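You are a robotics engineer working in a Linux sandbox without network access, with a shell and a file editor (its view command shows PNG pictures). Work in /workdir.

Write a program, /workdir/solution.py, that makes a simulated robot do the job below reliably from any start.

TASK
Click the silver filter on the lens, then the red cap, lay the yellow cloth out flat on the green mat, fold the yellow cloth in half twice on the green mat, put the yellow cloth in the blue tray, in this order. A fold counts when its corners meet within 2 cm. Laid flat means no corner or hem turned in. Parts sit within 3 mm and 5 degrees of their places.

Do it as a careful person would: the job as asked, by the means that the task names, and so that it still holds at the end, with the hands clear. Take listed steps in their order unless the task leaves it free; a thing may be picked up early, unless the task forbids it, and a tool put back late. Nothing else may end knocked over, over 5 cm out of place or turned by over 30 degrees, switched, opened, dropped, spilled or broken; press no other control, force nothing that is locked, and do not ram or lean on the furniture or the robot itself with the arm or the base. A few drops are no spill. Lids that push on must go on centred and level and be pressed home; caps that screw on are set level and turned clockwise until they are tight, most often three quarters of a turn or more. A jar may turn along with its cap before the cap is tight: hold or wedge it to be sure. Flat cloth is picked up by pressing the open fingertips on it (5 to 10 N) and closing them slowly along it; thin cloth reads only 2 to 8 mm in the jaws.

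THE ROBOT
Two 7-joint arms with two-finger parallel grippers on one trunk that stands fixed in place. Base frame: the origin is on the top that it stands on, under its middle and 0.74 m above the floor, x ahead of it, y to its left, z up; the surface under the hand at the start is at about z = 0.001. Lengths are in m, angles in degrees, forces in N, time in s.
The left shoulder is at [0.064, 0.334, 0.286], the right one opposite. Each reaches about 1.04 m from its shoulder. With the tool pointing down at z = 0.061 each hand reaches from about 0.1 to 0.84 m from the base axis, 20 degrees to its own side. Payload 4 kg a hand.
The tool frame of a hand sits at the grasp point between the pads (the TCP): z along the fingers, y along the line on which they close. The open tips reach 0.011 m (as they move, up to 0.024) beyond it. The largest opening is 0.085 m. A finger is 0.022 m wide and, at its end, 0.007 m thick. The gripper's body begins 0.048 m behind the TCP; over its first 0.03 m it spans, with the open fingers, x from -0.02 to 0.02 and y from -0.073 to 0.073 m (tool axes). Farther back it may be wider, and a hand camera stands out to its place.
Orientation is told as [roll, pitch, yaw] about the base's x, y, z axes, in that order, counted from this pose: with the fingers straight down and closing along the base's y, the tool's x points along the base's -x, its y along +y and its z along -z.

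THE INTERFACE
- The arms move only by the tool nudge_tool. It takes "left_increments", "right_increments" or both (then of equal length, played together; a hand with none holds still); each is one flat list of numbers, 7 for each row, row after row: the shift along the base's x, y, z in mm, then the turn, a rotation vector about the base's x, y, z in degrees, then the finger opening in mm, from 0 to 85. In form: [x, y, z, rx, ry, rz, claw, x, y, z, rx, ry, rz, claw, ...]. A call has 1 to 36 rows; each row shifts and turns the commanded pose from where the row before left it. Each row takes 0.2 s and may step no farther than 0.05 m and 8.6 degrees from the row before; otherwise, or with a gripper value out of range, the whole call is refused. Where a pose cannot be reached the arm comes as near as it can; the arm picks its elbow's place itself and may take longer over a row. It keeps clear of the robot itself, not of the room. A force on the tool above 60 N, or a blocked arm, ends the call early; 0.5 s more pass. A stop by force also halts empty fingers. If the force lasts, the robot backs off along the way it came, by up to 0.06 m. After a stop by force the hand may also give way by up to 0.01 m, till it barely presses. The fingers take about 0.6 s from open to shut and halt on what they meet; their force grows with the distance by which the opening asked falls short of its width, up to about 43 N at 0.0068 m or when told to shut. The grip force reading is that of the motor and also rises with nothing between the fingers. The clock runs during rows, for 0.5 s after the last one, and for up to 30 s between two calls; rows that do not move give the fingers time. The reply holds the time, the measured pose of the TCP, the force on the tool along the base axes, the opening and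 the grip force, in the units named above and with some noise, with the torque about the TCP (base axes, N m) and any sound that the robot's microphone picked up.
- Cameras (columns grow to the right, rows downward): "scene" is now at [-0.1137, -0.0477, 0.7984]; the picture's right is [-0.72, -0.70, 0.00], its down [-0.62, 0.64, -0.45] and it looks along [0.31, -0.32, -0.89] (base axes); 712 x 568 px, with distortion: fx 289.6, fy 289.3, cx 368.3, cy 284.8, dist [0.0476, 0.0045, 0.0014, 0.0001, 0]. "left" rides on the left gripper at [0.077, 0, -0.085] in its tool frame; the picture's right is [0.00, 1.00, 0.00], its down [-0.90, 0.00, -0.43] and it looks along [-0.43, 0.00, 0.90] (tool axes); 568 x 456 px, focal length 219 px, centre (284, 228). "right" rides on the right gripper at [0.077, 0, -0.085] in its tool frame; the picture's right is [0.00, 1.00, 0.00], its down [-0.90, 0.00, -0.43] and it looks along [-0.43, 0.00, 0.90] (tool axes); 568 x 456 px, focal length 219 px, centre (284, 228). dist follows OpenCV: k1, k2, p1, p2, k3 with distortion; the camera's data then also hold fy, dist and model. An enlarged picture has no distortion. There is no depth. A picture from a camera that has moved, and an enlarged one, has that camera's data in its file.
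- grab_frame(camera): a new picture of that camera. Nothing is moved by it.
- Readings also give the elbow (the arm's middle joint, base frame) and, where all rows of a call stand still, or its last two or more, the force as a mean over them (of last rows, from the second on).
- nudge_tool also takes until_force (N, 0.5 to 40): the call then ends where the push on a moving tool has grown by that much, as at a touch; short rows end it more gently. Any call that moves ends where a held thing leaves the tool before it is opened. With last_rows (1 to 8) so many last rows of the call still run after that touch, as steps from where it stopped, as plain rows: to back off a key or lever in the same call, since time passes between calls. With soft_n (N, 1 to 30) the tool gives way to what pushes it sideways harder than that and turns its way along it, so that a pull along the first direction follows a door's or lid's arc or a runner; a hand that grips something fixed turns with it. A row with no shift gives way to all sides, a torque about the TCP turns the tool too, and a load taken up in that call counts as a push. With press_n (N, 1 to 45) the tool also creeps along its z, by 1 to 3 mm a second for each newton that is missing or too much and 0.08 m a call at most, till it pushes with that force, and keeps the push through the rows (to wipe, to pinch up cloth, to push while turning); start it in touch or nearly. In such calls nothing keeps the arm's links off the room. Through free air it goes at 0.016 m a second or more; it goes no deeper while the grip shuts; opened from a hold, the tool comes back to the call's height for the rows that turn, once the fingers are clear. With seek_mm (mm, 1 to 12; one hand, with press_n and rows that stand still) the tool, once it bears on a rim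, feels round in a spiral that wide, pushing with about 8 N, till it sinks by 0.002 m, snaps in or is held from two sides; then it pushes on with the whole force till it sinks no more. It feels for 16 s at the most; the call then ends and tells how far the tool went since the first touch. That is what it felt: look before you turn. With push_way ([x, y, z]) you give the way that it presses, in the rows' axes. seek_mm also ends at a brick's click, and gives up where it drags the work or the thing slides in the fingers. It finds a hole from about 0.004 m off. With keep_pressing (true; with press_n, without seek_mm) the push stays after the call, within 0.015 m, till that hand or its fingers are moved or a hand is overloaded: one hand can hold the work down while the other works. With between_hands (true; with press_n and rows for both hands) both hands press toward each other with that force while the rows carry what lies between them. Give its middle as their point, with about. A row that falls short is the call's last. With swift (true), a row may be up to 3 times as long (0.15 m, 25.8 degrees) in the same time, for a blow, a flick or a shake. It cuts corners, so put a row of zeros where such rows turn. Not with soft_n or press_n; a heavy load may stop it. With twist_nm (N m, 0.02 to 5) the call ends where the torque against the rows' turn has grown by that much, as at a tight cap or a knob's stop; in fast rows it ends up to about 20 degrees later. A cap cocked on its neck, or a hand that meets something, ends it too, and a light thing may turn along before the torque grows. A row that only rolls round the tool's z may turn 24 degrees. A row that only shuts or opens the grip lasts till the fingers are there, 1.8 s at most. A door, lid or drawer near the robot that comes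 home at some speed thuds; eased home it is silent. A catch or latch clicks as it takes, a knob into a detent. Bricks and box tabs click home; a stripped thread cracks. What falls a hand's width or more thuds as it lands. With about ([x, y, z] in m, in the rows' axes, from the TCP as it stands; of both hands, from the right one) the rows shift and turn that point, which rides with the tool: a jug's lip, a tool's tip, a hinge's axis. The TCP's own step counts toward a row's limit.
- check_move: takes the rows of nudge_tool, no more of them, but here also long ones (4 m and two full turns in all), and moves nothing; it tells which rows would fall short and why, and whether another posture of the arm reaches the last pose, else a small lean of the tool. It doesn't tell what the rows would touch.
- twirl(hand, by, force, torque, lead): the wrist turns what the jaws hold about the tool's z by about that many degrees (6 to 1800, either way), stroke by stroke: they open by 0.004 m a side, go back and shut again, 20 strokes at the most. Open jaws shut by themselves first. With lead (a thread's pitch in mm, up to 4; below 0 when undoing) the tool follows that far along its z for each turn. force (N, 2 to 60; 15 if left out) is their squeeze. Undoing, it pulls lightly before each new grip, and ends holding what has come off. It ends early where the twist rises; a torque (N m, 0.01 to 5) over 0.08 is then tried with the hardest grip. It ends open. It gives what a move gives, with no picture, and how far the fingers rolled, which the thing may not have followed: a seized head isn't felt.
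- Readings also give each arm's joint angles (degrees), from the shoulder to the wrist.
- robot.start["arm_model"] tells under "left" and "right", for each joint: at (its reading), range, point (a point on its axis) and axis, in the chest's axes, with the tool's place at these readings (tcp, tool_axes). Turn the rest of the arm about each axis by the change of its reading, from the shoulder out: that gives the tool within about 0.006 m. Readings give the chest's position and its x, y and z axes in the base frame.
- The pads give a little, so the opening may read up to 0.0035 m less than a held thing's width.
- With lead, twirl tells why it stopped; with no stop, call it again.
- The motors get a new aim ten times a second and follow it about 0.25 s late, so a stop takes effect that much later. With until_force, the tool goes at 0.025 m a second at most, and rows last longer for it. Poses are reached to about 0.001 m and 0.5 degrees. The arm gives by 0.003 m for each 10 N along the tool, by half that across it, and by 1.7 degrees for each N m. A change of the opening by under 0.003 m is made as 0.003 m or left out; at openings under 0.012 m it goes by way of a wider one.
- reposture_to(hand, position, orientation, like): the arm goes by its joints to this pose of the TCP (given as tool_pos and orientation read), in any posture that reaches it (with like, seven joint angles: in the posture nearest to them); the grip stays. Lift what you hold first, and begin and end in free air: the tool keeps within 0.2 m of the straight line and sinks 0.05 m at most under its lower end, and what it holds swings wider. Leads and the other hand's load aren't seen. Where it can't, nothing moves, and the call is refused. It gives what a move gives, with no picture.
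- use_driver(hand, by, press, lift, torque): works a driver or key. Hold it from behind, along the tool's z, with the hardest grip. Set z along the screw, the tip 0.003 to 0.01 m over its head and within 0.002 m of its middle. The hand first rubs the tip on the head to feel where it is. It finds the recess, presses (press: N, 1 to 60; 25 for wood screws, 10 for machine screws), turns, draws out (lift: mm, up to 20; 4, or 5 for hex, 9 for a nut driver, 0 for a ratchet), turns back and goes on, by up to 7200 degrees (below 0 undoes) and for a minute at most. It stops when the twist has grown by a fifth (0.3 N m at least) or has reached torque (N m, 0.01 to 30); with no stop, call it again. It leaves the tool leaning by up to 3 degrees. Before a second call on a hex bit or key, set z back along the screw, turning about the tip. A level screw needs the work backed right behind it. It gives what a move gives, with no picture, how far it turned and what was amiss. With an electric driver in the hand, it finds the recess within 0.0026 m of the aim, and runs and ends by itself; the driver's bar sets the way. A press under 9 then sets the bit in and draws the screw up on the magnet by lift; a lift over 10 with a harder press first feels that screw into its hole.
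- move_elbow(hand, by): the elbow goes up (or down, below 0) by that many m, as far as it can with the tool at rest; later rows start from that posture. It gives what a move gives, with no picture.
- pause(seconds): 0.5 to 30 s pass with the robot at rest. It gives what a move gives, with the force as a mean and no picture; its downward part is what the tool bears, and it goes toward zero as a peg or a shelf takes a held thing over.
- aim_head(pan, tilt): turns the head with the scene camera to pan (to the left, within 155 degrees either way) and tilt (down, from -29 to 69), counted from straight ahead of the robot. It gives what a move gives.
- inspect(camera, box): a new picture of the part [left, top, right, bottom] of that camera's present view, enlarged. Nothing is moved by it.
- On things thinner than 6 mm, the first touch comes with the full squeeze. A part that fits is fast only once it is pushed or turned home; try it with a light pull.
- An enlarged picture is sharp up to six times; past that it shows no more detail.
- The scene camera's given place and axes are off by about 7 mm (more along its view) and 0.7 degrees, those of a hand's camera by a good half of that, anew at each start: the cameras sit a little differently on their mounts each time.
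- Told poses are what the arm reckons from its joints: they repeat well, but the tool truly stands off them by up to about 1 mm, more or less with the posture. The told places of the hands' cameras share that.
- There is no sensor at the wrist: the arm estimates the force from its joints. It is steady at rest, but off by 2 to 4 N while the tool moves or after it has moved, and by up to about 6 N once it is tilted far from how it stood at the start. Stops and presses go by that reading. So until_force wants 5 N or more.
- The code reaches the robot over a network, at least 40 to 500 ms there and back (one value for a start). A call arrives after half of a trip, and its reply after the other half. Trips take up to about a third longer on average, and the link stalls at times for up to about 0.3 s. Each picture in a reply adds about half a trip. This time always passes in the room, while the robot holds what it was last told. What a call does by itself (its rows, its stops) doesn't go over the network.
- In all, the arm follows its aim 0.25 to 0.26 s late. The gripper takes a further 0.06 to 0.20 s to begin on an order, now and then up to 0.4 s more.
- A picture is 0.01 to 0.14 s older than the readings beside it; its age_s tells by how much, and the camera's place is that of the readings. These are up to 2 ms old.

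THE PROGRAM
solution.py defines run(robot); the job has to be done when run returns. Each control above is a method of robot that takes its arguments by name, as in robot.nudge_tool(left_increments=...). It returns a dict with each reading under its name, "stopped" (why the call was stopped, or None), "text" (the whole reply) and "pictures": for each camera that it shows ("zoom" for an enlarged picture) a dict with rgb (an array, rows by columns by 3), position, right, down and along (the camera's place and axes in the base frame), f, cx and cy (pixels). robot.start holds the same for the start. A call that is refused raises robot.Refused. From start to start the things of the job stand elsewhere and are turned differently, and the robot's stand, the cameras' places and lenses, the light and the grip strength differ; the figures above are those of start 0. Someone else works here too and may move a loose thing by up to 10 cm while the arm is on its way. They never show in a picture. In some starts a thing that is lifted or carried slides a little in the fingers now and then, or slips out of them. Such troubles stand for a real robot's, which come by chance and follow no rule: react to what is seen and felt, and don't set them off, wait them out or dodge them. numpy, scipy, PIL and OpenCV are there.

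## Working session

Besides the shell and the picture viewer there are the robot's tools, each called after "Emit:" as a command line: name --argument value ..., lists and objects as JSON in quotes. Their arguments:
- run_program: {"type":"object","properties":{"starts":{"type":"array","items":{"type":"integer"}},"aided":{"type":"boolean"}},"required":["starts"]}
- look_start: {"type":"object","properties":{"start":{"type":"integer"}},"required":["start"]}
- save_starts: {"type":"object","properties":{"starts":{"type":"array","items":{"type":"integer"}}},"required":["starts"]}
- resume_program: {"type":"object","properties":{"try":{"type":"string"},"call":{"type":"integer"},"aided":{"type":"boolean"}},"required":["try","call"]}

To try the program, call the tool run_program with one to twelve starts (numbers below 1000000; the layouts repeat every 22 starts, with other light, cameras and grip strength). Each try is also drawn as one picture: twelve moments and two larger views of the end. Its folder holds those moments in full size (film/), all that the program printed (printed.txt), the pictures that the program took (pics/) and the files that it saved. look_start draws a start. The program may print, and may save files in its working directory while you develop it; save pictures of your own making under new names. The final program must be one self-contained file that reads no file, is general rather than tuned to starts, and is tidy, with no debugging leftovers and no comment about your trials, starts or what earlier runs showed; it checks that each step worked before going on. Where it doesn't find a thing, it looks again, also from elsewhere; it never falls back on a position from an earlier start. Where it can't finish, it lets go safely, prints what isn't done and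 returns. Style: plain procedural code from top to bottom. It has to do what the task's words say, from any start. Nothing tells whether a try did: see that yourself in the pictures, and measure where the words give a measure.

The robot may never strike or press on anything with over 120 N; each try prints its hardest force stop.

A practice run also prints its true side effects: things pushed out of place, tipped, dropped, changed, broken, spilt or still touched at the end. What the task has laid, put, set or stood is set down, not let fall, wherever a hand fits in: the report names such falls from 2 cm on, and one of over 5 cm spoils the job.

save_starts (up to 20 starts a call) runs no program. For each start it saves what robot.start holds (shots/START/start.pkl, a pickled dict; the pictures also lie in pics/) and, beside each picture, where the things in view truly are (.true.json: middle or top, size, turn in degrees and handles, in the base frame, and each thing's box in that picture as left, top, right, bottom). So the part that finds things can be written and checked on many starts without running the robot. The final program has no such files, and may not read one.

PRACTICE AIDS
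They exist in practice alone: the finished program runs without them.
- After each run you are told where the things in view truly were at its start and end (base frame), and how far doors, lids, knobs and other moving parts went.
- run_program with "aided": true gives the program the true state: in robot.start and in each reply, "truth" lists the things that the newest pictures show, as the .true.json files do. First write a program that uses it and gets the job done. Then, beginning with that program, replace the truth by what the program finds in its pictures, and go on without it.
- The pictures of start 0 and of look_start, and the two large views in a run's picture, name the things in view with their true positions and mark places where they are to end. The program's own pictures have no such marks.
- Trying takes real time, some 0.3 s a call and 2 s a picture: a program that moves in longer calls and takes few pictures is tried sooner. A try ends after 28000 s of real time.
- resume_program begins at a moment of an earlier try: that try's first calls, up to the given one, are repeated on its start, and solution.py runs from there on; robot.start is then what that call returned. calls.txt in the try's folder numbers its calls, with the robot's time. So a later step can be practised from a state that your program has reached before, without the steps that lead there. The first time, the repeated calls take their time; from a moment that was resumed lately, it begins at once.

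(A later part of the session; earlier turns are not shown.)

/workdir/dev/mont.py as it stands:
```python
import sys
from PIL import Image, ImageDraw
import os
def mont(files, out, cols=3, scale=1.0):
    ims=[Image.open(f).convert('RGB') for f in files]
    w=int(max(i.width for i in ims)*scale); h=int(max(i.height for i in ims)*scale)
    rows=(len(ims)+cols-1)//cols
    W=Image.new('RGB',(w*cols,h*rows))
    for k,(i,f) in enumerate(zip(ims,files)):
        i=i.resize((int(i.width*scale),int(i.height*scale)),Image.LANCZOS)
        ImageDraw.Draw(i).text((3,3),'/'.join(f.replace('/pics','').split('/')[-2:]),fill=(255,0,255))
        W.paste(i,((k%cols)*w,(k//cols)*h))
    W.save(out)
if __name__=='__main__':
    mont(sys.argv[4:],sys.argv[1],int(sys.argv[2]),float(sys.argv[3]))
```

```bash
cd /workdir; cat > dev/base.py <<'EOF'
import numpy as np, cv2, time, pickle
from scipy.spatial.transform import Rotation as Rot
np.set_printoptions(precision=4, suppress=True, linewidth=160)

DOWN = np.diag([-1.0, 1.0, -1.0])
BASE = {'left': np.array([0.06, 0.33]), 'right': np.array([0.06, -0.33])}
S = {}

def rot(yaw, lean=(0, 0)):
    """lean: horizontal vector (deg), the way the fingers point"""
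    return (Rot.from_rotvec([lean[1], -lean[0], 0], degrees=True) * Rot.from_euler('z', yaw, degrees=True)).as_matrix() @ DOWN

def state(h):
    r = S['r']
    p = np.array(r[h + '_tool_pos'])
    R = Rot.from_euler('xyz', r[h + '_orientation'], degrees=True).as_matrix() @ DOWN
    z = R[:, 2]
    a = np.degrees(np.arccos(np.clip(-z[2], -1, 1)))
    lean = z[:2] / max(np.linalg.norm(z[:2]), 1e-9) * a
    Y = rot(0, lean).T @ R
    yaw = np.degrees(np.arctan2(Y[0, 1], Y[1, 1]))
    w = p - 0.31 * z
    az = np.degrees(np.arctan2(w[1] - BASE[h][1], w[0] - BASE[h][0]))
    j7 = r[h + '_joint angles'][6]
    guess = az + 180 + (j7 if h == 'right' else -j7)
    yaw += 360 * np.round((guess - yaw) / 360)
    return p, yaw, lean

def note(r):
    if 'left_tool_pos' in r:
        S['r'] = r
        S['cmd'] = {h: state(h) for h in BASE}
    return r

def init(robot):
    S['robot'] = robot
    if 'left_tool_pos' in robot.start:
        note(robot.start)
    else:
        note(robot.pause(seconds=0.5))
    S['grip'] = {h: min(85.0, 1000 * S['r'][h + '_gripper_width']) for h in BASE}
    for h in BASE:
        if S['r'][h + '_grip_force'] > 10: S['grip'][h] = 0.0

def rows_to(h, p=None, yaw=None, lean=None, grip=None, step=0.04, turn=8.0, n=None):
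    p0, y0, l0 = S['cmd'][h]
    p = p0 if p is None else np.array(p, float)
    yaw = y0 if yaw is None else yaw
    lean = l0 if lean is None else np.array(lean, float)
    g = S['grip'][h] if grip is None else grip
    if n is None:
        n = max(1, int(np.ceil(np.linalg.norm(p - p0) / step)), int(np.ceil(np.hypot(yaw - y0, 1.2 * np.linalg.norm(lean - l0)) / turn)))
    rows = []
    R = rot(y0, l0)
    for i in range(1, n + 1):
        R1 = rot(y0 + (yaw - y0) * i / n, l0 + (lean - l0) * i / n)
        rows.append(list((p - p0) * 1000 / n) + list(Rot.from_matrix(R1 @ R.T).as_rotvec(degrees=True)) + [g])
        R = R1
    S['cmd'][h] = (p, yaw, lean)
    S['grip'][h] = g
    return rows

def play(left=None, right=None, **kw):
    n = max(len(left or []), len(right or []))
    r = None
    for i in range(0, n, 36):
        a = {}
        for h, rows in (('left', left), ('right', right)):
            if rows:
                rows = rows + [[0] * 6 + [rows[-1][6]]] * (n - len(rows))
                a[h + '_increments'] = [float(v) for row in rows[i:i + 36] for v in row]
        r = note(S['robot'].nudge_tool(**a, **kw))
        extra = [l for l in r['text'].split('\n') if not l.startswith(('time', 'left_', 'right_', 'chest', 'head', 'left joints', 'right joints'))]
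        if extra: print('   !', r['time'], extra)
        if r['stopped']:
            break
    return r

def go(h, p=None, yaw=None, lean=None, grip=None, step=0.04, turn=8.0, n=None, **kw):
    return play(**{h: rows_to(h, p, yaw, lean, grip, step, turn, n)}, **kw)

def say(h, tag=''):
    r = S['r']
    p, yaw, lean = state(h)
    print(tag, 't', r['time'], h, p, 'yaw %.1f' % yaw, lean.round(1), 'F', r[h + '_force'], 'w', r[h + '_gripper_width'], r[h + '_grip_force'], 'q', r[h + '_joint angles'])

def truth(r, name='yellow cloth'):
    for t in r.get('truth', []):
        if t['name'] == name:
            return t

def snap(cam, target=None, mag=1.0):
    robot = S['robot']
    if target is None:
        r = robot.grab_frame(camera=cam)
    else:
        if cam == 'scene':
            P = S.get('scene') or robot.grab_frame(camera='scene')['pictures']['scene']
            S['scene'] = P
            d = np.array(target) - P['position']
            W, H = 712, 568
            u = P['cx'] + P['f'] * (d @ P['right']) / (d @ P['along'])
            v = P['cy'] + P['f'] * (d @ P['down']) / (d @ P['along'])
        else:
            p, yaw, lean = state(cam)
            R = rot(yaw, lean)
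            d = R.T @ (np.array(target) - p) - [0.077, 0, -0.085]
            W, H = 568, 456
            z = d @ [-0.43, 0, 0.90]
            u = 284 + 219 * d[1] / z
            v = 228 + 219 * (d @ [-0.9, 0, -0.43]) / z
        w, hh = W / mag, H / mag
        u = np.clip(u - w / 2, 0, W - w); v = np.clip(v - hh / 2, 0, H - hh)
        r = robot.inspect(camera=cam, box=[int(u), int(v), int(u + w), int(v + hh)])
    t = truth(r)
    if t: print('   cloth', t['own_corners'], t['lies_open'], 'top', t['top_z'])
    S['T'] = t or S.get('T')
    return r

def touch(h, force=6.0, depth=0.04):
    p = S['cmd'][h][0]
    return go(h, p - [0, 0, depth], step=0.004, until_force=force)

def pinch(h, press=7.0, n=8):
    g0 = S['grip'][h]
    rows = [[0] * 6 + [g0]] * 2 + [[0] * 6 + [g0 * (1 - (i + 1) / n)] for i in range(n)] + [[0] * 6 + [0]] * 2
    S['grip'][h] = 0.0
    return play(**{h: rows}, press_n=press, push_way=[0, 0, -1])
EOF
cat > dev/e2.py <<'EOF'
def run(robot):
    init(robot)
    T = truth(robot.start)
    c = np.array(T['own_corners'][1])
    go('left', [0.36, -0.28, 0.12], yaw=-30, lean=[-15, -30]); say('left')
    for off, yaw, op in (([0.002, 0.025], 0, 35), ([0.002, 0.025], 90, 35), ([0.002, 0.012], 0, 45)):
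        p = np.r_[c[:2] + off, 0.05]
        go('right', [p[0], p[1], 0.12], yaw, [0, 0], grip=op); go('right', p); say('right', 'above')
        touch('right'); say('right', 'touch')
        snap('right', p * [1, 1, 0], 2.5)
        pinch('right'); say('right', 'pinch')
        snap('right', p * [1, 1, 0], 2.5)
        go('right', [p[0], p[1] + 0.01, 0.075], step=0.015); say('right', 'lift')
        snap('right', p * [1, 1, 1], 2.5)
        snap('left', p * [1, 1, 1], 4)
        go('right', [p[0], p[1], 0.03], step=0.015)
        go('right', grip=op); go('right', [p[0], p[1], 0.08])
        snap('right', p * [1, 1, 0], 2.5)
        snap('left', p * [1, 1, 0], 4)
        c = np.array(S['T']['own_corners'][1])
EOF
cat dev/base.py dev/e2.py > solution.py
```

```text
(no output)
```

Emit:
run_program --starts '[0]' --aided true

```text
start 0: the program ran to its end; ended at 65 s after 43 calls; force stops 0; side effects: none; picture: runs/005_start0/film.png
truly, at the start (base frame, m): zoom lens middle [0.356, -0.072, 0.033], turned 12.0 degrees; silver filter middle [0.258, -0.094, 0.011], turned -125.0 degrees; red cap middle [0.036, -0.14, 0.008], turned 4.0 degrees; yellow cloth middle [0.236, -0.431, 0.012], its own corners [[0.076, -0.447, 0.014], [0.157, -0.63, 0.003], [0.346, -0.377, 0.003], [0.374, -0.277, 0.01]], 43% lying open; green mat top [0.228, -0.43, 0.002], turned 90.0 degrees; lens tray top [0.14, -0.83, 0.004], turned -93.0 degrees; dust blower middle [0.568, -0.37, 0.063], turned 90.0 degrees; white stock carton middle [0.558, -0.6, 0.038], turned -84.0 degrees; dusting brush middle [0.548, -0.481, 0.004], turned -65.0 degrees; white stock carton middle [0.57, -0.678, 0.038], turned -93.0 degrees; white stock carton middle [0.563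, -0.24, 0.03], turned -86.0 degrees; white stock carton middle [0.558, -0.756, 0.038], turned -88.0 degrees
truly, at the end (base frame, m): zoom lens middle [0.356, -0.072, 0.033], turned 12.0 degrees; silver filter middle [0.258, -0.094, 0.011], turned -125.0 degrees; red cap middle [0.036, -0.14, 0.008], turned 4.0 degrees; yellow cloth middle [0.237, -0.44, 0.011], its own corners [[0.075, -0.453, 0.014], [0.172, -0.619, 0.003], [0.344, -0.38, 0.003], [0.369, -0.278, 0.01]], 44% lying open; green mat top [0.228, -0.43, 0.002], turned 90.0 degrees; lens tray top [0.14, -0.83, 0.004], turned -93.0 degrees; white stock carton middle [0.563, -0.24, 0.03], turned -86.0 degrees; blue tray middle [0.14, -0.83, 0.014], turned -93.0 degrees; dust blower middle [0.568, -0.37, 0.063], turned 90.0 degrees; dusting brush middle [0.548, -0.481, 0.004], turned -65.0 degrees; white stock carton middle [0.558, -0.6, 0.038], turned -84.0 degrees; white stock carton middle [0.57, -0.678, 0.038], turned -93.0 degrees; white stock carton middle [0.558, -0.756, 0.038], turned -88.0 degrees; blue patch plug middle [0.138, 0.095, 0.008], turned -25.0 degrees
8, -26.4, 13.5, 5.5]
   cloth [[0.076, -0.447, 0.014], [0.163, -0.619, 0.003], [0.346, -0.377, 0.003], [0.374, -0.277, 0.01]] 0.43 top 0.03
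pinch t 40.6 right [ 0.1647 -0.5948  0.0278] yaw 90.3 [-0.2 -0.1] F [-3.6, -2.9, 7.6] w 0.0017 10.6 q [-59.6, 31.6, 11.6, 137.0, -26.2, 13.3, 5.5]
   cloth [[0.076, -0.447, 0.014], [0.163, -0.628, 0.015], [0.345, -0.378, 0.003], [0.374, -0.277, 0.01]] 0.42 top 0.033
lift t 42.4 right [ 0.1645 -0.5832  0.0736] yaw 90.3 [-0.1 -0.1] F [-2.6, -1.6, 0.7] w 0.0014 10.4 q [-51.4, 22.6, 20.8, 137.0, -20.2, 23.0, -0.4]
   cloth [[0.076, -0.447, 0.014], [0.166, -0.613, 0.063], [0.345, -0.378, 0.003], [0.374, -0.277, 0.01]] 0.42 top 0.067
   cloth [[0.076, -0.447, 0.014], [0.166, -0.613, 0.063], [0.345, -0.378, 0.003], [0.374, -0.277, 0.01]] 0.42 top 0.067
   cloth [[0.076, -0.447, 0.014], [0.173, -0.627, 0.003], [0.345, -0.378, 0.003], [0.374, -0.277, 0.01]] 0.44 top 0.03
   cloth [[0.076, -0.447, 0.014], [0.173, -0.627, 0.003], [0.345, -0.378, 0.003], [0.374, -0.277, 0.01]] 0.44 top 0.03
above t 51.5 right [ 0.1749 -0.6149  0.0501] yaw 0.4 [0.1 0. ] F [-2.8, -0.1, 2.8] w 0.0452 0.0 q [-38.6, 33.0, 40.4, 132.8, -46.7, 29.1, -62.6]
   ! 54.0 ["stopped in row 9 (right hand): the force on the tool changed by as much as was asked; the commanded pose now lies on the row's line, as far along as the tool got"]
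touch t 54.0 right [ 0.1744 -0.6151  0.0252] yaw 0.4 [0.1 0.1] F [-3.2, -0.2, 0.7] w 0.0452 0.1 q [-43.5, 36.3, 34.2, 133.5, -53.4, 24.6, -56.6]
   cloth [[0.076, -0.447, 0.014], [0.172, -0.627, 0.003], [0.345, -0.378, 0.003], [0.374, -0.277, 0.01]] 0.44 top 0.03
pinch t 58.2 right [ 0.1751 -0.6142  0.0277] yaw 0.2 [0.2 0.7] F [-3.4, 0.7, 7.9] w 0.0024 43.0 q [-42.7, 36.3, 35.3, 133.0, -52.2, 26.2, -58.0]
   cloth [[0.075, -0.452, 0.014], [0.171, -0.614, 0.003], [0.344, -0.38, 0.003], [0.369, -0.278, 0.01]] 0.43 top 0.03
lift t 60.0 right [ 0.1752 -0.6063  0.073 ] yaw 0.1 [0.2 0.1] F [-3.1, -3.7, -0.7] w 0.0024 42.3 q [-33.7, 29.3, 45.8, 133.2, -41.3, 32.4, -67.9]
   cloth [[0.075, -0.453, 0.014], [0.171, -0.606, 0.048], [0.344, -0.38, 0.003], [0.369, -0.278, 0.01]] 0.43 top 0.069
   cloth [[0.075, -0.453, 0.014], [0.171, -0.606, 0.048], [0.344, -0.38, 0.003], [0.369, -0.278, 0.01]] 0.43 top 0.069
   cloth [[0.075, -0.453, 0.014], [0.172, -0.619, 0.003], [0.344, -0.38, 0.003], [0.369, -0.278, 0.01]] 0.44 top 0.03
   cloth [[0.075, -0.453, 0.014], [0.172, -0.619, 0.003], [0.344, -0.38, 0.003], [0.369, -0.278, 0.01]] 0.44 top 0.03
```

```bash
cd /workdir; cat runs/005_start0/printed.txt | cut -c1-230 | head -32; P=runs/005_start0/pics; python3 dev/mont.py my/m.png 6 0.6 $P/*zoom.png
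```

```text
 t 2.5 left [ 0.3589 -0.2796  0.1198] yaw -30.2 [-15.2 -29.9] F [-0.8, -0.3, 0.7] w 0.0853 0.0 q [38.4, 54.2, -24.8, 71.0, -15.1, 43.9, 169.0]
above t 7.2 right [ 0.1582 -0.6055  0.0504] yaw 0.1 [-0.2 -0. ] F [-1.6, -1.0, 1.2] w 0.0354 0.1 q [-43.3, 30.9, 36.2, 135.2, -44.0, 25.7, -63.4]
   ! 9.4 ["stopped in row 8 (right hand): the force on the tool changed by as much as was asked; the commanded pose now lies on the row's line, as far along as the tool got"]
touch t 9.4 right [ 0.1587 -0.6048  0.0269] yaw 0.1 [-0.1 -0. ] F [-1.3, -2.0, 1.8] w 0.0354 0.6 q [-48.6, 34.1, 29.2, 136.1, -51.0, 20.5, -57.3]
   cloth [[0.076, -0.447, 0.014], [0.157, -0.63, 0.002], [0.346, -0.377, 0.003], [0.374, -0.277, 0.01]] 0.43 top 0.031
pinch t 17.9 right [ 0.1586 -0.6058  0.0278] yaw -0.1 [-0.  -0.2] F [-1.4, -1.9, 6.8] w 0.0024 18.6 q [-48.7, 34.0, 29.3, 136.1, -51.0, 20.6, -57.4]
   cloth [[0.076, -0.447, 0.014], [0.157, -0.615, 0.002], [0.346, -0.378, 0.003], [0.374, -0.277, 0.01]] 0.43 top 0.033
lift t 20.4 right [ 0.1577 -0.594   0.0722] yaw -0.1 [-0.1 -0.1] F [-0.1, -1.9, -1.0] w 0.0024 18.2 q [-38.0, 26.8, 41.9, 136.3, -38.8, 28.6, -68.2]
   cloth [[0.076, -0.447, 0.014], [0.157, -0.599, 0.039], [0.346, -0.377, 0.003], [0.374, -0.277, 0.01]] 0.42 top 0.058
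   cloth [[0.076, -0.447, 0.014], [0.157, -0.599, 0.039], [0.346, -0.377, 0.003], [0.374, -0.277, 0.01]] 0.42 top 0.058
   cloth [[0.076, -0.447, 0.014], [0.163, -0.619, 0.003], [0.346, -0.377, 0.003], [0.374, -0.277, 0.01]] 0.43 top 0.03
   cloth [[0.076, -0.447, 0.014], [0.163, -0.619, 0.003], [0.346, -0.377, 0.003], [0.374, -0.277, 0.01]] 0.43 top 0.03
above t 29.6 right [ 0.1645 -0.5938  0.0501] yaw 89.9 [-0.2  0.3] F [-2.5, -3.6, -0.5] w 0.0357 0.0 q [-55.8, 27.5, 16.6, 136.0, -23.3, 19.2, 2.7]
   ! 31.8 ["stopped in row 8 (right hand): the force on the tool changed by as much as was asked; the commanded pose now lies on the row's line, as far along as the tool got"]
touch t 31.8 right [ 0.1648 -0.5941  0.027 ] yaw 89.9 [-0.1  0.2] F [-2.8, -2.6, 2.9] w 0.0357 0.2 q [-60.0, 31.7, 11.4, 136.8, -26.4, 13.5, 5.5]
   cloth [[0.076, -0.447, 0.014], [0.163, -0.619, 0.003], [0.346, -0.377, 0.003], [0.374, -0.277, 0.01]] 0.43 top 0.03
pinch t 40.6 right [ 0.1647 -0.5948  0.0278] yaw 90.3 [-0.2 -0.1] F [-3.6, -2.9, 7.6] w 0.0017 10.6 q [-59.6, 31.6, 11.6, 137.0, -26.2, 13.3, 5.5]
   cloth [[0.076, -0.447, 0.014], [0.163, -0.628, 0.015], [0.345, -0.378, 0.003], [0.374, -0.277, 0.01]] 0.42 top 0.033
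lift t 42.4 right [ 0.1645 -0.5832  0.0736] yaw 90.3 [-0.1 -0.1] F [-2.6, -1.6, 0.7] w 0.0014 10.4 q [-51.4, 22.6, 20.8, 137.0, -20.2, 23.0, -0.4]
   cloth [[0.076, -0.447, 0.014], [0.166, -0.613, 0.063], [0.345, -0.378, 0.003], [0.374, -0.277, 0.01]] 0.42 top 0.067
   cloth [[0.076, -0.447, 0.014], [0.166, -0.613, 0.063], [0.345, -0.378, 0.003], [0.374, -0.277, 0.01]] 0.42 top 0.067
   cloth [[0.076, -0.447, 0.014], [0.173, -0.627, 0.003], [0.345, -0.378, 0.003], [0.374, -0.277, 0.01]] 0.44 top 0.03
   cloth [[0.076, -0.447, 0.014], [0.173, -0.627, 0.003], [0.345, -0.378, 0.003], [0.374, -0.277, 0.01]] 0.44 top 0.03
above t 51.5 right [ 0.1749 -0.6149  0.0501] yaw 0.4 [0.1 0. ] F [-2.8, -0.1, 2.8] w 0.0452 0.0 q [-38.6, 33.0, 40.4, 132.8, -46.7, 29.1, -62.6]
   ! 54.0 ["stopped in row 9 (right hand): the force on the tool changed by as much as was asked; the commanded pose now lies on the row's line, as far along as the tool got"]
touch t 54.0 right [ 0.1744 -0.6151  0.0252] yaw 0.4 [0.1 0.1] F [-3.2, -0.2, 0.7] w 0.0452 0.1 q [-43.5, 36.3, 34.2, 133.5, -53.4, 24.6, -56.6]
   cloth [[0.076, -0.447, 0.014], [0.172, -0.627, 0.003], [0.345, -0.378, 0.003], [0.374, -0.277, 0.01]] 0.44 top 0.03
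pinch t 58.2 right [ 0.1751 -0.6142  0.0277] yaw 0.2 [0.2 0.7] F [-3.4, 0.7, 7.9] w 0.0024 43.0 q [-42.7, 36.3, 35.3, 133.0, -52.2, 26.2, -58.0]
   cloth [[0.075, -0.452, 0.014], [0.171, -0.614, 0.003], [0.344, -0.38, 0.003], [0.369, -0.278, 0.01]] 0.43 top 0.03
lift t 60.0 right [ 0.1752 -0.6063  0.073 ] yaw 0.1 [0.2 0.1] F [-3.1, -3.7, -0.7] w 0.0024 42.3 q [-33.7, 29.3, 45.8, 133.2, -41.3, 32.4, -67.9]
   cloth [[0.075, -0.453, 0.014], [0.171, -0.606, 0.048], [0.344, -0.38, 0.003], [0.369, -0.278, 0.01]] 0.43 top 0.069
   cloth [[0.075, -0.453, 0.014], [0.171, -0.606, 0.048], [0.344, -0.38, 0.003], [0.369, -0.278, 0.01]] 0.43 top 0.069
```

View /workdir/my/m.png

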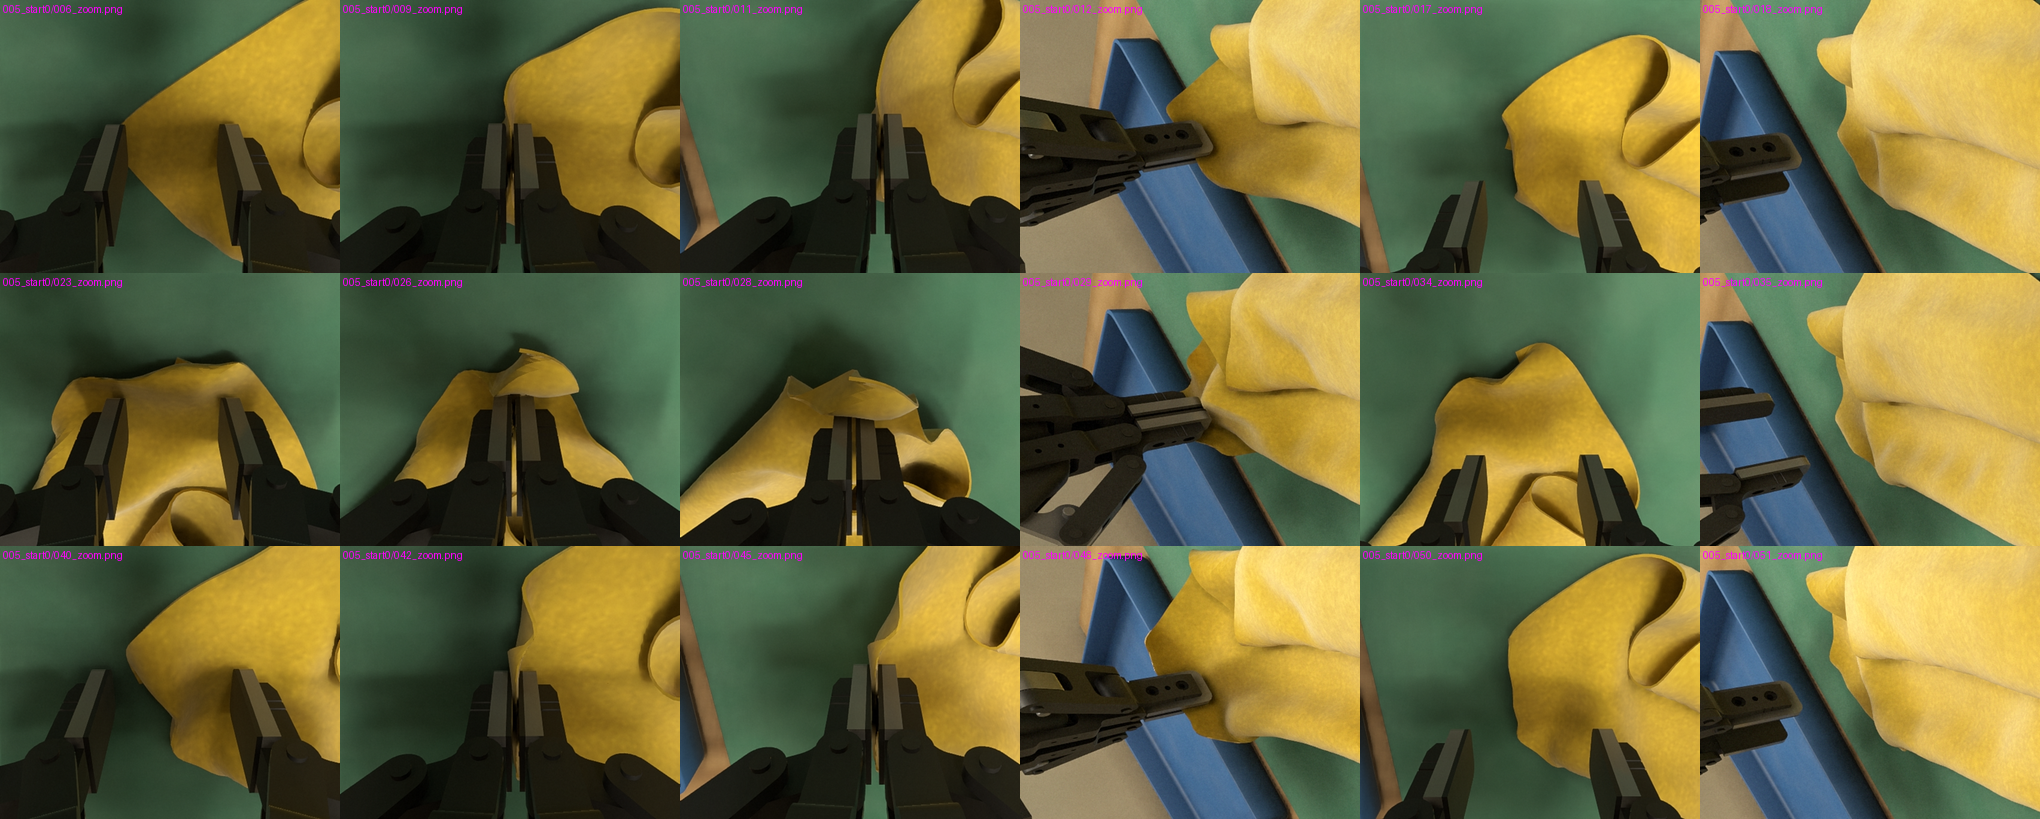

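```bash
cd /workdir; ls -l --time-style=full-iso solution.py runs/005_start0/ | cut -c30-; cat > dev/e3.py <<'EOF'
def chk(h, p, yaw, lean):
    keep = S['cmd'][h]
    rows = rows_to(h, p, yaw, lean, step=0.1, turn=20)
    S['cmd'][h] = keep
    r = S['robot'].check_move(**{h + '_increments': [float(v) for row in rows for v in row]})
    print('check', h, p, yaw, lean, {k: v for k, v in r.items() if k not in ('truth', 'pictures')})

def run(robot):
    init(robot)
    T = truth(robot.start)
    C = np.array(T['own_corners'])
    go('right', [0.25, -0.55, 0.15], 60, [0, 0], grip=30); say('right')
    for r in (0.24, 0.2, 0.16, 0.13, 0.1):
        for l in (0, 15, 30, 40):
            a = np.radians(-60)
            u = np.array([np.cos(a), np.sin(a)])
            chk('right', np.r_[BASE['right'] + r * u, 0.025], 120, -l * u)
EOF
cat dev/base.py dev/e3.py > solution.py
```

```text
 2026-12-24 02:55:17.653688082 +0000 solution.py



835 1970-01-01 00:00:00.000000000 +0000 calls.txt
096 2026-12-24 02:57:52.168845710 +0000 film
681 1970-01-01 00:00:00.000000000 +0000 film.png
096 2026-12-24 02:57:43.685686516 +0000 pics
573 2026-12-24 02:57:43.696846090 +0000 printed.txt
047 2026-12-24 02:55:36.020853051 +0000 solution.py
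```

Emit:
run_program --starts '[0]' --aided true

```text
start 0: the program ran to its end; ended at 6 s after 21 calls; force stops 0; side effects: none; picture: runs/006_start0/film.png
truly, at the start (base frame, m): zoom lens middle [0.356, -0.072, 0.033], turned 12.0 degrees; silver filter middle [0.258, -0.094, 0.011], turned -125.0 degrees; red cap middle [0.036, -0.14, 0.008], turned 4.0 degrees; yellow cloth middle [0.236, -0.431, 0.012], its own corners [[0.076, -0.447, 0.014], [0.157, -0.63, 0.003], [0.346, -0.377, 0.003], [0.374, -0.277, 0.01]], 43% lying open; green mat top [0.228, -0.43, 0.002], turned 90.0 degrees; lens tray top [0.14, -0.83, 0.004], turned -93.0 degrees; dust blower middle [0.568, -0.37, 0.063], turned 90.0 degrees; white stock carton middle [0.558, -0.6, 0.038], turned -84.0 degrees; dusting brush middle [0.548, -0.481, 0.004], turned -65.0 degrees; white stock carton middle [0.57, -0.678, 0.038], turned -93.0 degrees; white stock carton middle [0.563, -0.24, 0.03], turned -86.0 degrees; white stock carton middle [0.558, -0.756, 0.038], turned -88.0 degrees
truly, at the end (base frame, m): zoom lens middle [0.356, -0.072, 0.033], turned 12.0 degrees; silver filter middle [0.258, -0.094, 0.011], turned -125.0 degrees; red cap middle [0.036, -0.14, 0.008], turned 4.0 degrees; yellow cloth middle [0.236, -0.431, 0.012], its own corners [[0.076, -0.447, 0.014], [0.157, -0.63, 0.003], [0.346, -0.377, 0.003], [0.374, -0.277, 0.01]], 43% lying open; green mat top [0.228, -0.43, 0.002], turned 90.0 degrees; lens tray top [0.14, -0.83, 0.004], turned -93.0 degrees; white stock carton middle [0.558, -0.6, 0.038], turned -84.0 degrees; blue tray middle [0.14, -0.83, 0.014], turned -93.0 degrees; dusting brush middle [0.548, -0.481, 0.004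], turned -65.0 degrees; white stock carton middle [0.57, -0.678, 0.038], turned -93.0 degrees; dust blower middle [0.568, -0.37, 0.063], turned 90.0 degrees; white stock carton middle [0.558, -0.756, 0.038], turned -88.0 degrees; white stock carton middle [0.563, -0.24, 0.03], turned -86.0 degrees; white stock carton middle [0.57, -0.834, 0.038], turned -99.0 degrees
 0.007 m and 2.0 degrees; no clear posture reaches the last pose from here; it does with the tool turned by [8.0, 29.0, 0.0] degrees about the base axes)'}
check right [ 0.125  -0.4426  0.025 ] 120 [-7.5    12.9904] {'stopped': None, 'text': 'right hand would fall short: row 4 (row 4: joint 4 at its end (1 is at the shoulder); short by 0.036 m and 11.0 degrees; no clear posture reaches the last pose from here; it does with the tool turned by [4.0, 14.0, 3.0] degrees about the base axes)', 'right hand would fall short': 'row 4 (row 4: joint 4 at its end (1 is at the shoulder); short by 0.036 m and 11.0 degrees; no clear posture reaches the last pose from here; it does with the tool turned by [4.0, 14.0, 3.0] degrees about the base axes)'}
check right [ 0.125  -0.4426  0.025 ] 120 [-15.      25.9808] {'stopped': None, 'text': 'every row is in reach', 'every row is in reach': ''}
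check right [ 0.125  -0.4426  0.025 ] 120 [-20.     34.641] {'stopped': None, 'text': 'every row is in reach', 'every row is in reach': ''}
check right [ 0.11   -0.4166  0.025 ] 120 [ 0. -0.] {'stopped': None, 'text': 'right hand would fall short: row 2, 3, 4 (row 2: joint 4 at its end (1 is at the shoulder); short by 0.017 m and 4.0 degrees; no clear posture reaches the last pose from here; it does with the tool turned by [8.0, 29.0, 0.0] degrees about the base axes)', 'right hand would fall short': 'row 2, 3, 4 (row 2: joint 4 at its end (1 is at the shoulder); short by 0.017 m and 4.0 degrees; no clear posture reaches the last pose from here; it does with the tool turned by [8.0, 29.0, 0.0] degrees about the base axes)'}
check right [ 0.11   -0.4166  0.025 ] 120 [-7.5    12.9904] {'stopped': None, 'text': 'right hand would fall short: row 3, 4 (row 3: joint 4 at its end (1 is at the shoulder); short by 0.02 m and 5.0 degrees; no clear posture reaches the last pose from here; it does with the tool turned by [4.0, 14.0, 3.0] degrees about the base axes)', 'right hand would fall short': 'row 3, 4 (row 3: joint 4 at its end (1 is at the shoulder); short by 0.02 m and 5.0 degrees; no clear posture reaches the last pose from here; it does with the tool turned by [4.0, 14.0, 3.0] degrees about the base axes)'}
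check right [ 0.11   -0.4166  0.025 ] 120 [-15.      25.9808] {'stopped': None, 'text': 'every row is in reach', 'every row is in reach': ''}
check right [ 0.11   -0.4166  0.025 ] 120 [-20.     34.641] {'stopped': None, 'text': 'every row is in reach', 'every row is in reach': ''}
```

```bash
cd /workdir; cat >> dev/base.py <<'EOF'

def unit(a):
    return np.array([np.cos(np.radians(a)), np.sin(np.radians(a))])

def autolean(h, p, lo=0.275, hi=0.70):
    d = np.array(p[:2]) - BASE[h]
    r = np.linalg.norm(d)
    for a in sorted(range(-50, 61), key=abs):
        w = np.hypot(r - 0.31 * np.sin(np.radians(a)), p[2] + 0.31 * np.cos(np.radians(a)) - 0.286)
        if lo <= w <= hi and r - 0.31 * np.sin(np.radians(a)) > 0.2:
            return a * d / r
    return 60 * d / r

def path(h, pts, yaw=None, step=0.03):
    rows = []
    y0 = S['cmd'][h][1]
    for i, p in enumerate(pts):
        y = y0 if yaw is None else y0 + (yaw - y0) * (i + 1) / len(pts)
        rows += rows_to(h, p, y, autolean(h, p), n=1)
    return rows

def line(a, b, n):
    return [np.array(a) + (np.array(b) - np.array(a)) * (i + 1) / n for i in range(n)]

def unpinch(h, to=30, press=4.0, n=4):
    rows = [[0] * 6 + [0]] * 2 + [[0] * 6 + [to * (i + 1) / n] for i in range(n)] + [[0] * 6 + [to]]
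    S['grip'][h] = to
    return play(**{h: rows}, press_n=press, push_way=[0, 0, -1])

def overview(h='right', c=(0.3, -0.4)):
    p = np.array([c[0] + 0.02, c[1], 0.30])
    go(h, S['cmd'][h][0] * [1, 1, 0] + [0, 0, max(0.12, S['cmd'][h][0][2])])
    go(h, p, 180 if h == 'right' else 180, [20, 0], grip=85)
    return snap(h, [c[0], c[1], 0], 1.3)
EOF
cat > dev/e4.py <<'EOF'
def run(robot):
    init(robot)
    T = truth(robot.start)
    C = np.array(T['own_corners'])
    pr = np.r_[C[0, :2] + 0.04 * unit(-12), 0.05]
    pl = np.r_[C[3, :2] + 0.03 * unit(-140), 0.05]
    play(right=rows_to('right', pr + [0, 0, 0.08], 78, autolean('right', pr), grip=30), left=rows_to('left', pl + [0, 0, 0.08], 130, autolean('left', pl), grip=30))
    snap('left', C[3], 3); snap('right', C[0], 3)
    play(right=rows_to('right', pr), left=rows_to('left', pl))
    for h in ('right', 'left'):
        touch(h); say(h, 'touch'); pinch(h, n=3); say(h, 'pinch'); snap(h, S['cmd'][h][0], 2.5)
    pr, pl = S['cmd']['right'][0], S['cmd']['left'][0]
    d = np.linalg.norm(pr - pl); print('d', d)
    y = -0.37
    ar, al = np.array([0.30, y - d / 2, 0.2]), np.array([0.30, y + d / 2, 0.2])
    play(right=path('right', line(pr, ar, 12), 78 + 57), left=path('left', line(pl, al, 12), 130 + 74))
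    br, bl = np.array([0.45, y - d / 2, 0.40]), np.array([0.45, y + d / 2, 0.40])
    play(right=path('right', line(ar, br, 10)), left=path('left', line(al, bl, 10)))
    say('left'); say('right')
    snap('scene', [0.45, y, 0.2], 2.5)
    cr, cl = np.array([0.15, y - d / 2, 0.045]), np.array([0.15, y + d / 2, 0.045])
    play(right=path('right', line(br, cr, 24)), left=path('left', line(bl, cl, 24)))
    say('left'); say('right')
    snap('scene', [0.3, y, 0.0], 2.5)
    for h in ('right', 'left'):
        touch(h); unpinch(h); say(h, 'unpinch'); snap(h, S['cmd'][h][0], 2.5)
        go(h, S['cmd'][h][0] + [0, 0, 0.08]); snap(h, S['cmd'][h][0] * [1, 1, 0], 2.5)
    go('left', [0.3, 0, 0.25])
    overview()
EOF
cat dev/base.py dev/e4.py > solution.py; cat > dev/show.sh <<'EOF'
#!/bin/bash
# show.sh cols scale [glob]
R=$(ls -d /workdir/runs/* | tail -1); G=${3:-*zoom.png}
python3 /workdir/dev/mont.py /workdir/my/m.png $1 $2 $R/pics/$G
echo $R
EOF
chmod +x dev/show.sh
```

```text
(no output)
```

Emit:
run_program --starts '[0]' --aided true

```text
start 0: the program ran to its end; ended at 53 s after 30 calls; force stops 0; side effects: none; picture: runs/007_start0/film.png
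truly, at the start (base frame, m): zoom lens middle [0.356, -0.072, 0.033], turned 12.0 degrees; silver filter middle [0.258, -0.094, 0.011], turned -125.0 degrees; red cap middle [0.036, -0.14, 0.008], turned 4.0 degrees; yellow cloth middle [0.236, -0.431, 0.012], its own corners [[0.076, -0.447, 0.014], [0.157, -0.63, 0.003], [0.346, -0.377, 0.003], [0.374, -0.277, 0.01]], 43% lying open; green mat top [0.228, -0.43, 0.002], turned 90.0 degrees; lens tray top [0.14, -0.83, 0.004], turned -93.0 degrees; dust blower middle [0.568, -0.37, 0.063], turned 90.0 degrees; white stock carton middle [0.558, -0.6, 0.038], turned -84.0 degrees; dusting brush middle [0.548, -0.481, 0.004], turned -65.0 degrees; white stock carton middle [0.57, -0.678, 0.038], turned -93.0 degrees; white stock carton middle [0.563, -0.24, 0.03], turned -86.0 degrees; white stock carton middle [0.558, -0.756, 0.038], turned -88.0 degrees
truly, at the end (base frame, m): zoom lens middle [0.356, -0.072, 0.033], turned 12.0 degrees; silver filter middle [0.258, -0.094, 0.011], turned -125.0 degrees; red cap middle [0.036, -0.14, 0.008], turned 4.0 degrees; yellow cloth middle [0.327, -0.242, 0.018], its own corners [[0.334, -0.259, 0.013], [0.388, -0.352, 0.003], [0.339, -0.267, 0.003], [0.136, -0.22, 0.026]], 32% lying open; green mat top [0.228, -0.43, 0.002], turned 90.0 degrees; lens tray top [0.14, -0.83, 0.004], turned -93.0 degrees; blue patch plug middle [0.138, 0.095, 0.008], turned -25.0 degrees; green patch plug middle [0.103, 0.12, 0.008], turned -25.0 degrees; yellow patch plug middle [0.068, 0.075, 0.008], turned -25.0 degrees; dust blower middle [0.568, -0.37, 0.063], turned 90.0 degrees; white patch plug middle [0.033, 0.13, 0.008], turned -25.0 degrees; dusting brush middle [0.548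, -0.481, 0.004], turned -65.0 degrees; red patch plug middle [-0.002, 0.085, 0.008], turned -25.0 degrees; white stock carton middle [0.563, -0.24, 0.03], turned -86.0 degrees; white stock carton middle [0.558, -0.6, 0.038], turned -84.0 degrees; wiring chart middle [0.517, 0.315, 0.133], turned -90.0 degrees
 as the tool got"]
touch t 13.3 left [ 0.3514 -0.2967  0.029 ] yaw 130.1 [ 0.1 -0.1] F [-0.9, 0.0, 1.5] w 0.0299 0.3 q [73.2, 70.0, 28.8, 40.3, -28.0, 74.1, -4.4]
pinch t 20.8 left [ 0.3506 -0.2987  0.0291] yaw 130.2 [-0.  -0.4] F [-2.1, -1.4, 6.7] w 0.0065 4.3 q [73.2, 69.9, 28.5, 40.5, -28.1, 73.8, -4.5]
   cloth [[0.074, -0.443, 0.014], [0.157, -0.63, 0.003], [0.346, -0.377, 0.003], [0.365, -0.29, 0.003]] 0.43 top 0.031
d 0.28239867209319525
 t 27.0 left [ 0.45   -0.2285  0.3992] yaw 204.1 [ 12.  -16.8] F [-0.7, -0.5, 0.1] w 0.002 38.2 q [69.4, 42.2, 46.6, 37.2, -35.3, 87.9, -66.6]
 t 27.0 right [ 0.4497 -0.5107  0.3994] yaw 135.0 [-0.  -0.3] F [-2.3, -2.3, 0.9] w 0.0 34.8 q [-26.8, 16.0, -2.7, 70.7, 0.9, 93.3, -20.8]
   cloth [[0.37, -0.294, 0.084], [0.387, -0.352, 0.003], [0.365, -0.269, 0.065], [0.453, -0.222, 0.369]] 0.13 top 0.386
 t 33.1 left [ 0.1507 -0.2284  0.0449] yaw 203.8 [ 0.1 -0.2] F [-0.4, 0.3, 0.2] w 0.002 38.4 q [102.5, 55.6, 41.8, 80.7, -40.0, 58.8, -76.1]
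 t 33.1 right [ 0.1498 -0.5117  0.0446] yaw 135.0 [-5.8 12. ] F [-1.5, -2.3, 3.2] w 0.0 33.8 q [-61.6, 29.3, 3.4, 138.3, -3.7, 25.8, 23.3]
   cloth [[0.334, -0.26, 0.014], [0.388, -0.352, 0.003], [0.339, -0.267, 0.003], [0.146, -0.215, 0.017]] 0.31 top 0.059
   ! 35.3 ["stopped in row 6 (right hand): the force on the tool changed by as much as was asked; the commanded pose now lies on the row's line, as far along as the tool got"]
unpinch t 38.0 right [ 0.1502 -0.5119  0.0284] yaw 135.1 [-5.7 11.8] F [-0.7, -1.9, 3.7] w 0.0299 0.0 q [-61.8, 32.5, 2.9, 139.0, -4.1, 21.7, 23.6]
   cloth [[0.334, -0.26, 0.014], [0.388, -0.352, 0.003], [0.339, -0.267, 0.003], [0.146, -0.215, 0.017]] 0.31 top 0.059
   cloth [[0.334, -0.26, 0.014], [0.388, -0.352, 0.003], [0.339, -0.267, 0.003], [0.146, -0.215, 0.017]] 0.31 top 0.059
   ! 41.6 ["stopped in row 6 (left hand): the force on the tool changed by as much as was asked; the commanded pose now lies on the row's line, as far along as the tool got"]
unpinch t 44.9 left [ 0.1508 -0.2283  0.0291] yaw 203.9 [ 0.1 -0.4] F [-0.2, 1.5, 4.4] w 0.0296 0.0 q [102.0, 56.7, 40.6, 81.4, -40.8, 56.7, -75.5]
   cloth [[0.334, -0.259, 0.013], [0.388, -0.352, 0.003], [0.339, -0.267, 0.003], [0.143, -0.221, 0.003]] 0.32 top 0.059
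   cloth [[0.334, -0.259, 0.013], [0.388, -0.352, 0.003], [0.339, -0.267, 0.003], [0.135, -0.221, 0.027]] 0.32 top 0.059
   cloth [[0.334, -0.259, 0.013], [0.388, -0.352, 0.003], [0.339, -0.267, 0.003], [0.136, -0.22, 0.026]] 0.32 top 0.059
```

```bash
cd /workdir; dev/show.sh 4 0.8
```

```text
/workdir/runs/007_start0
```

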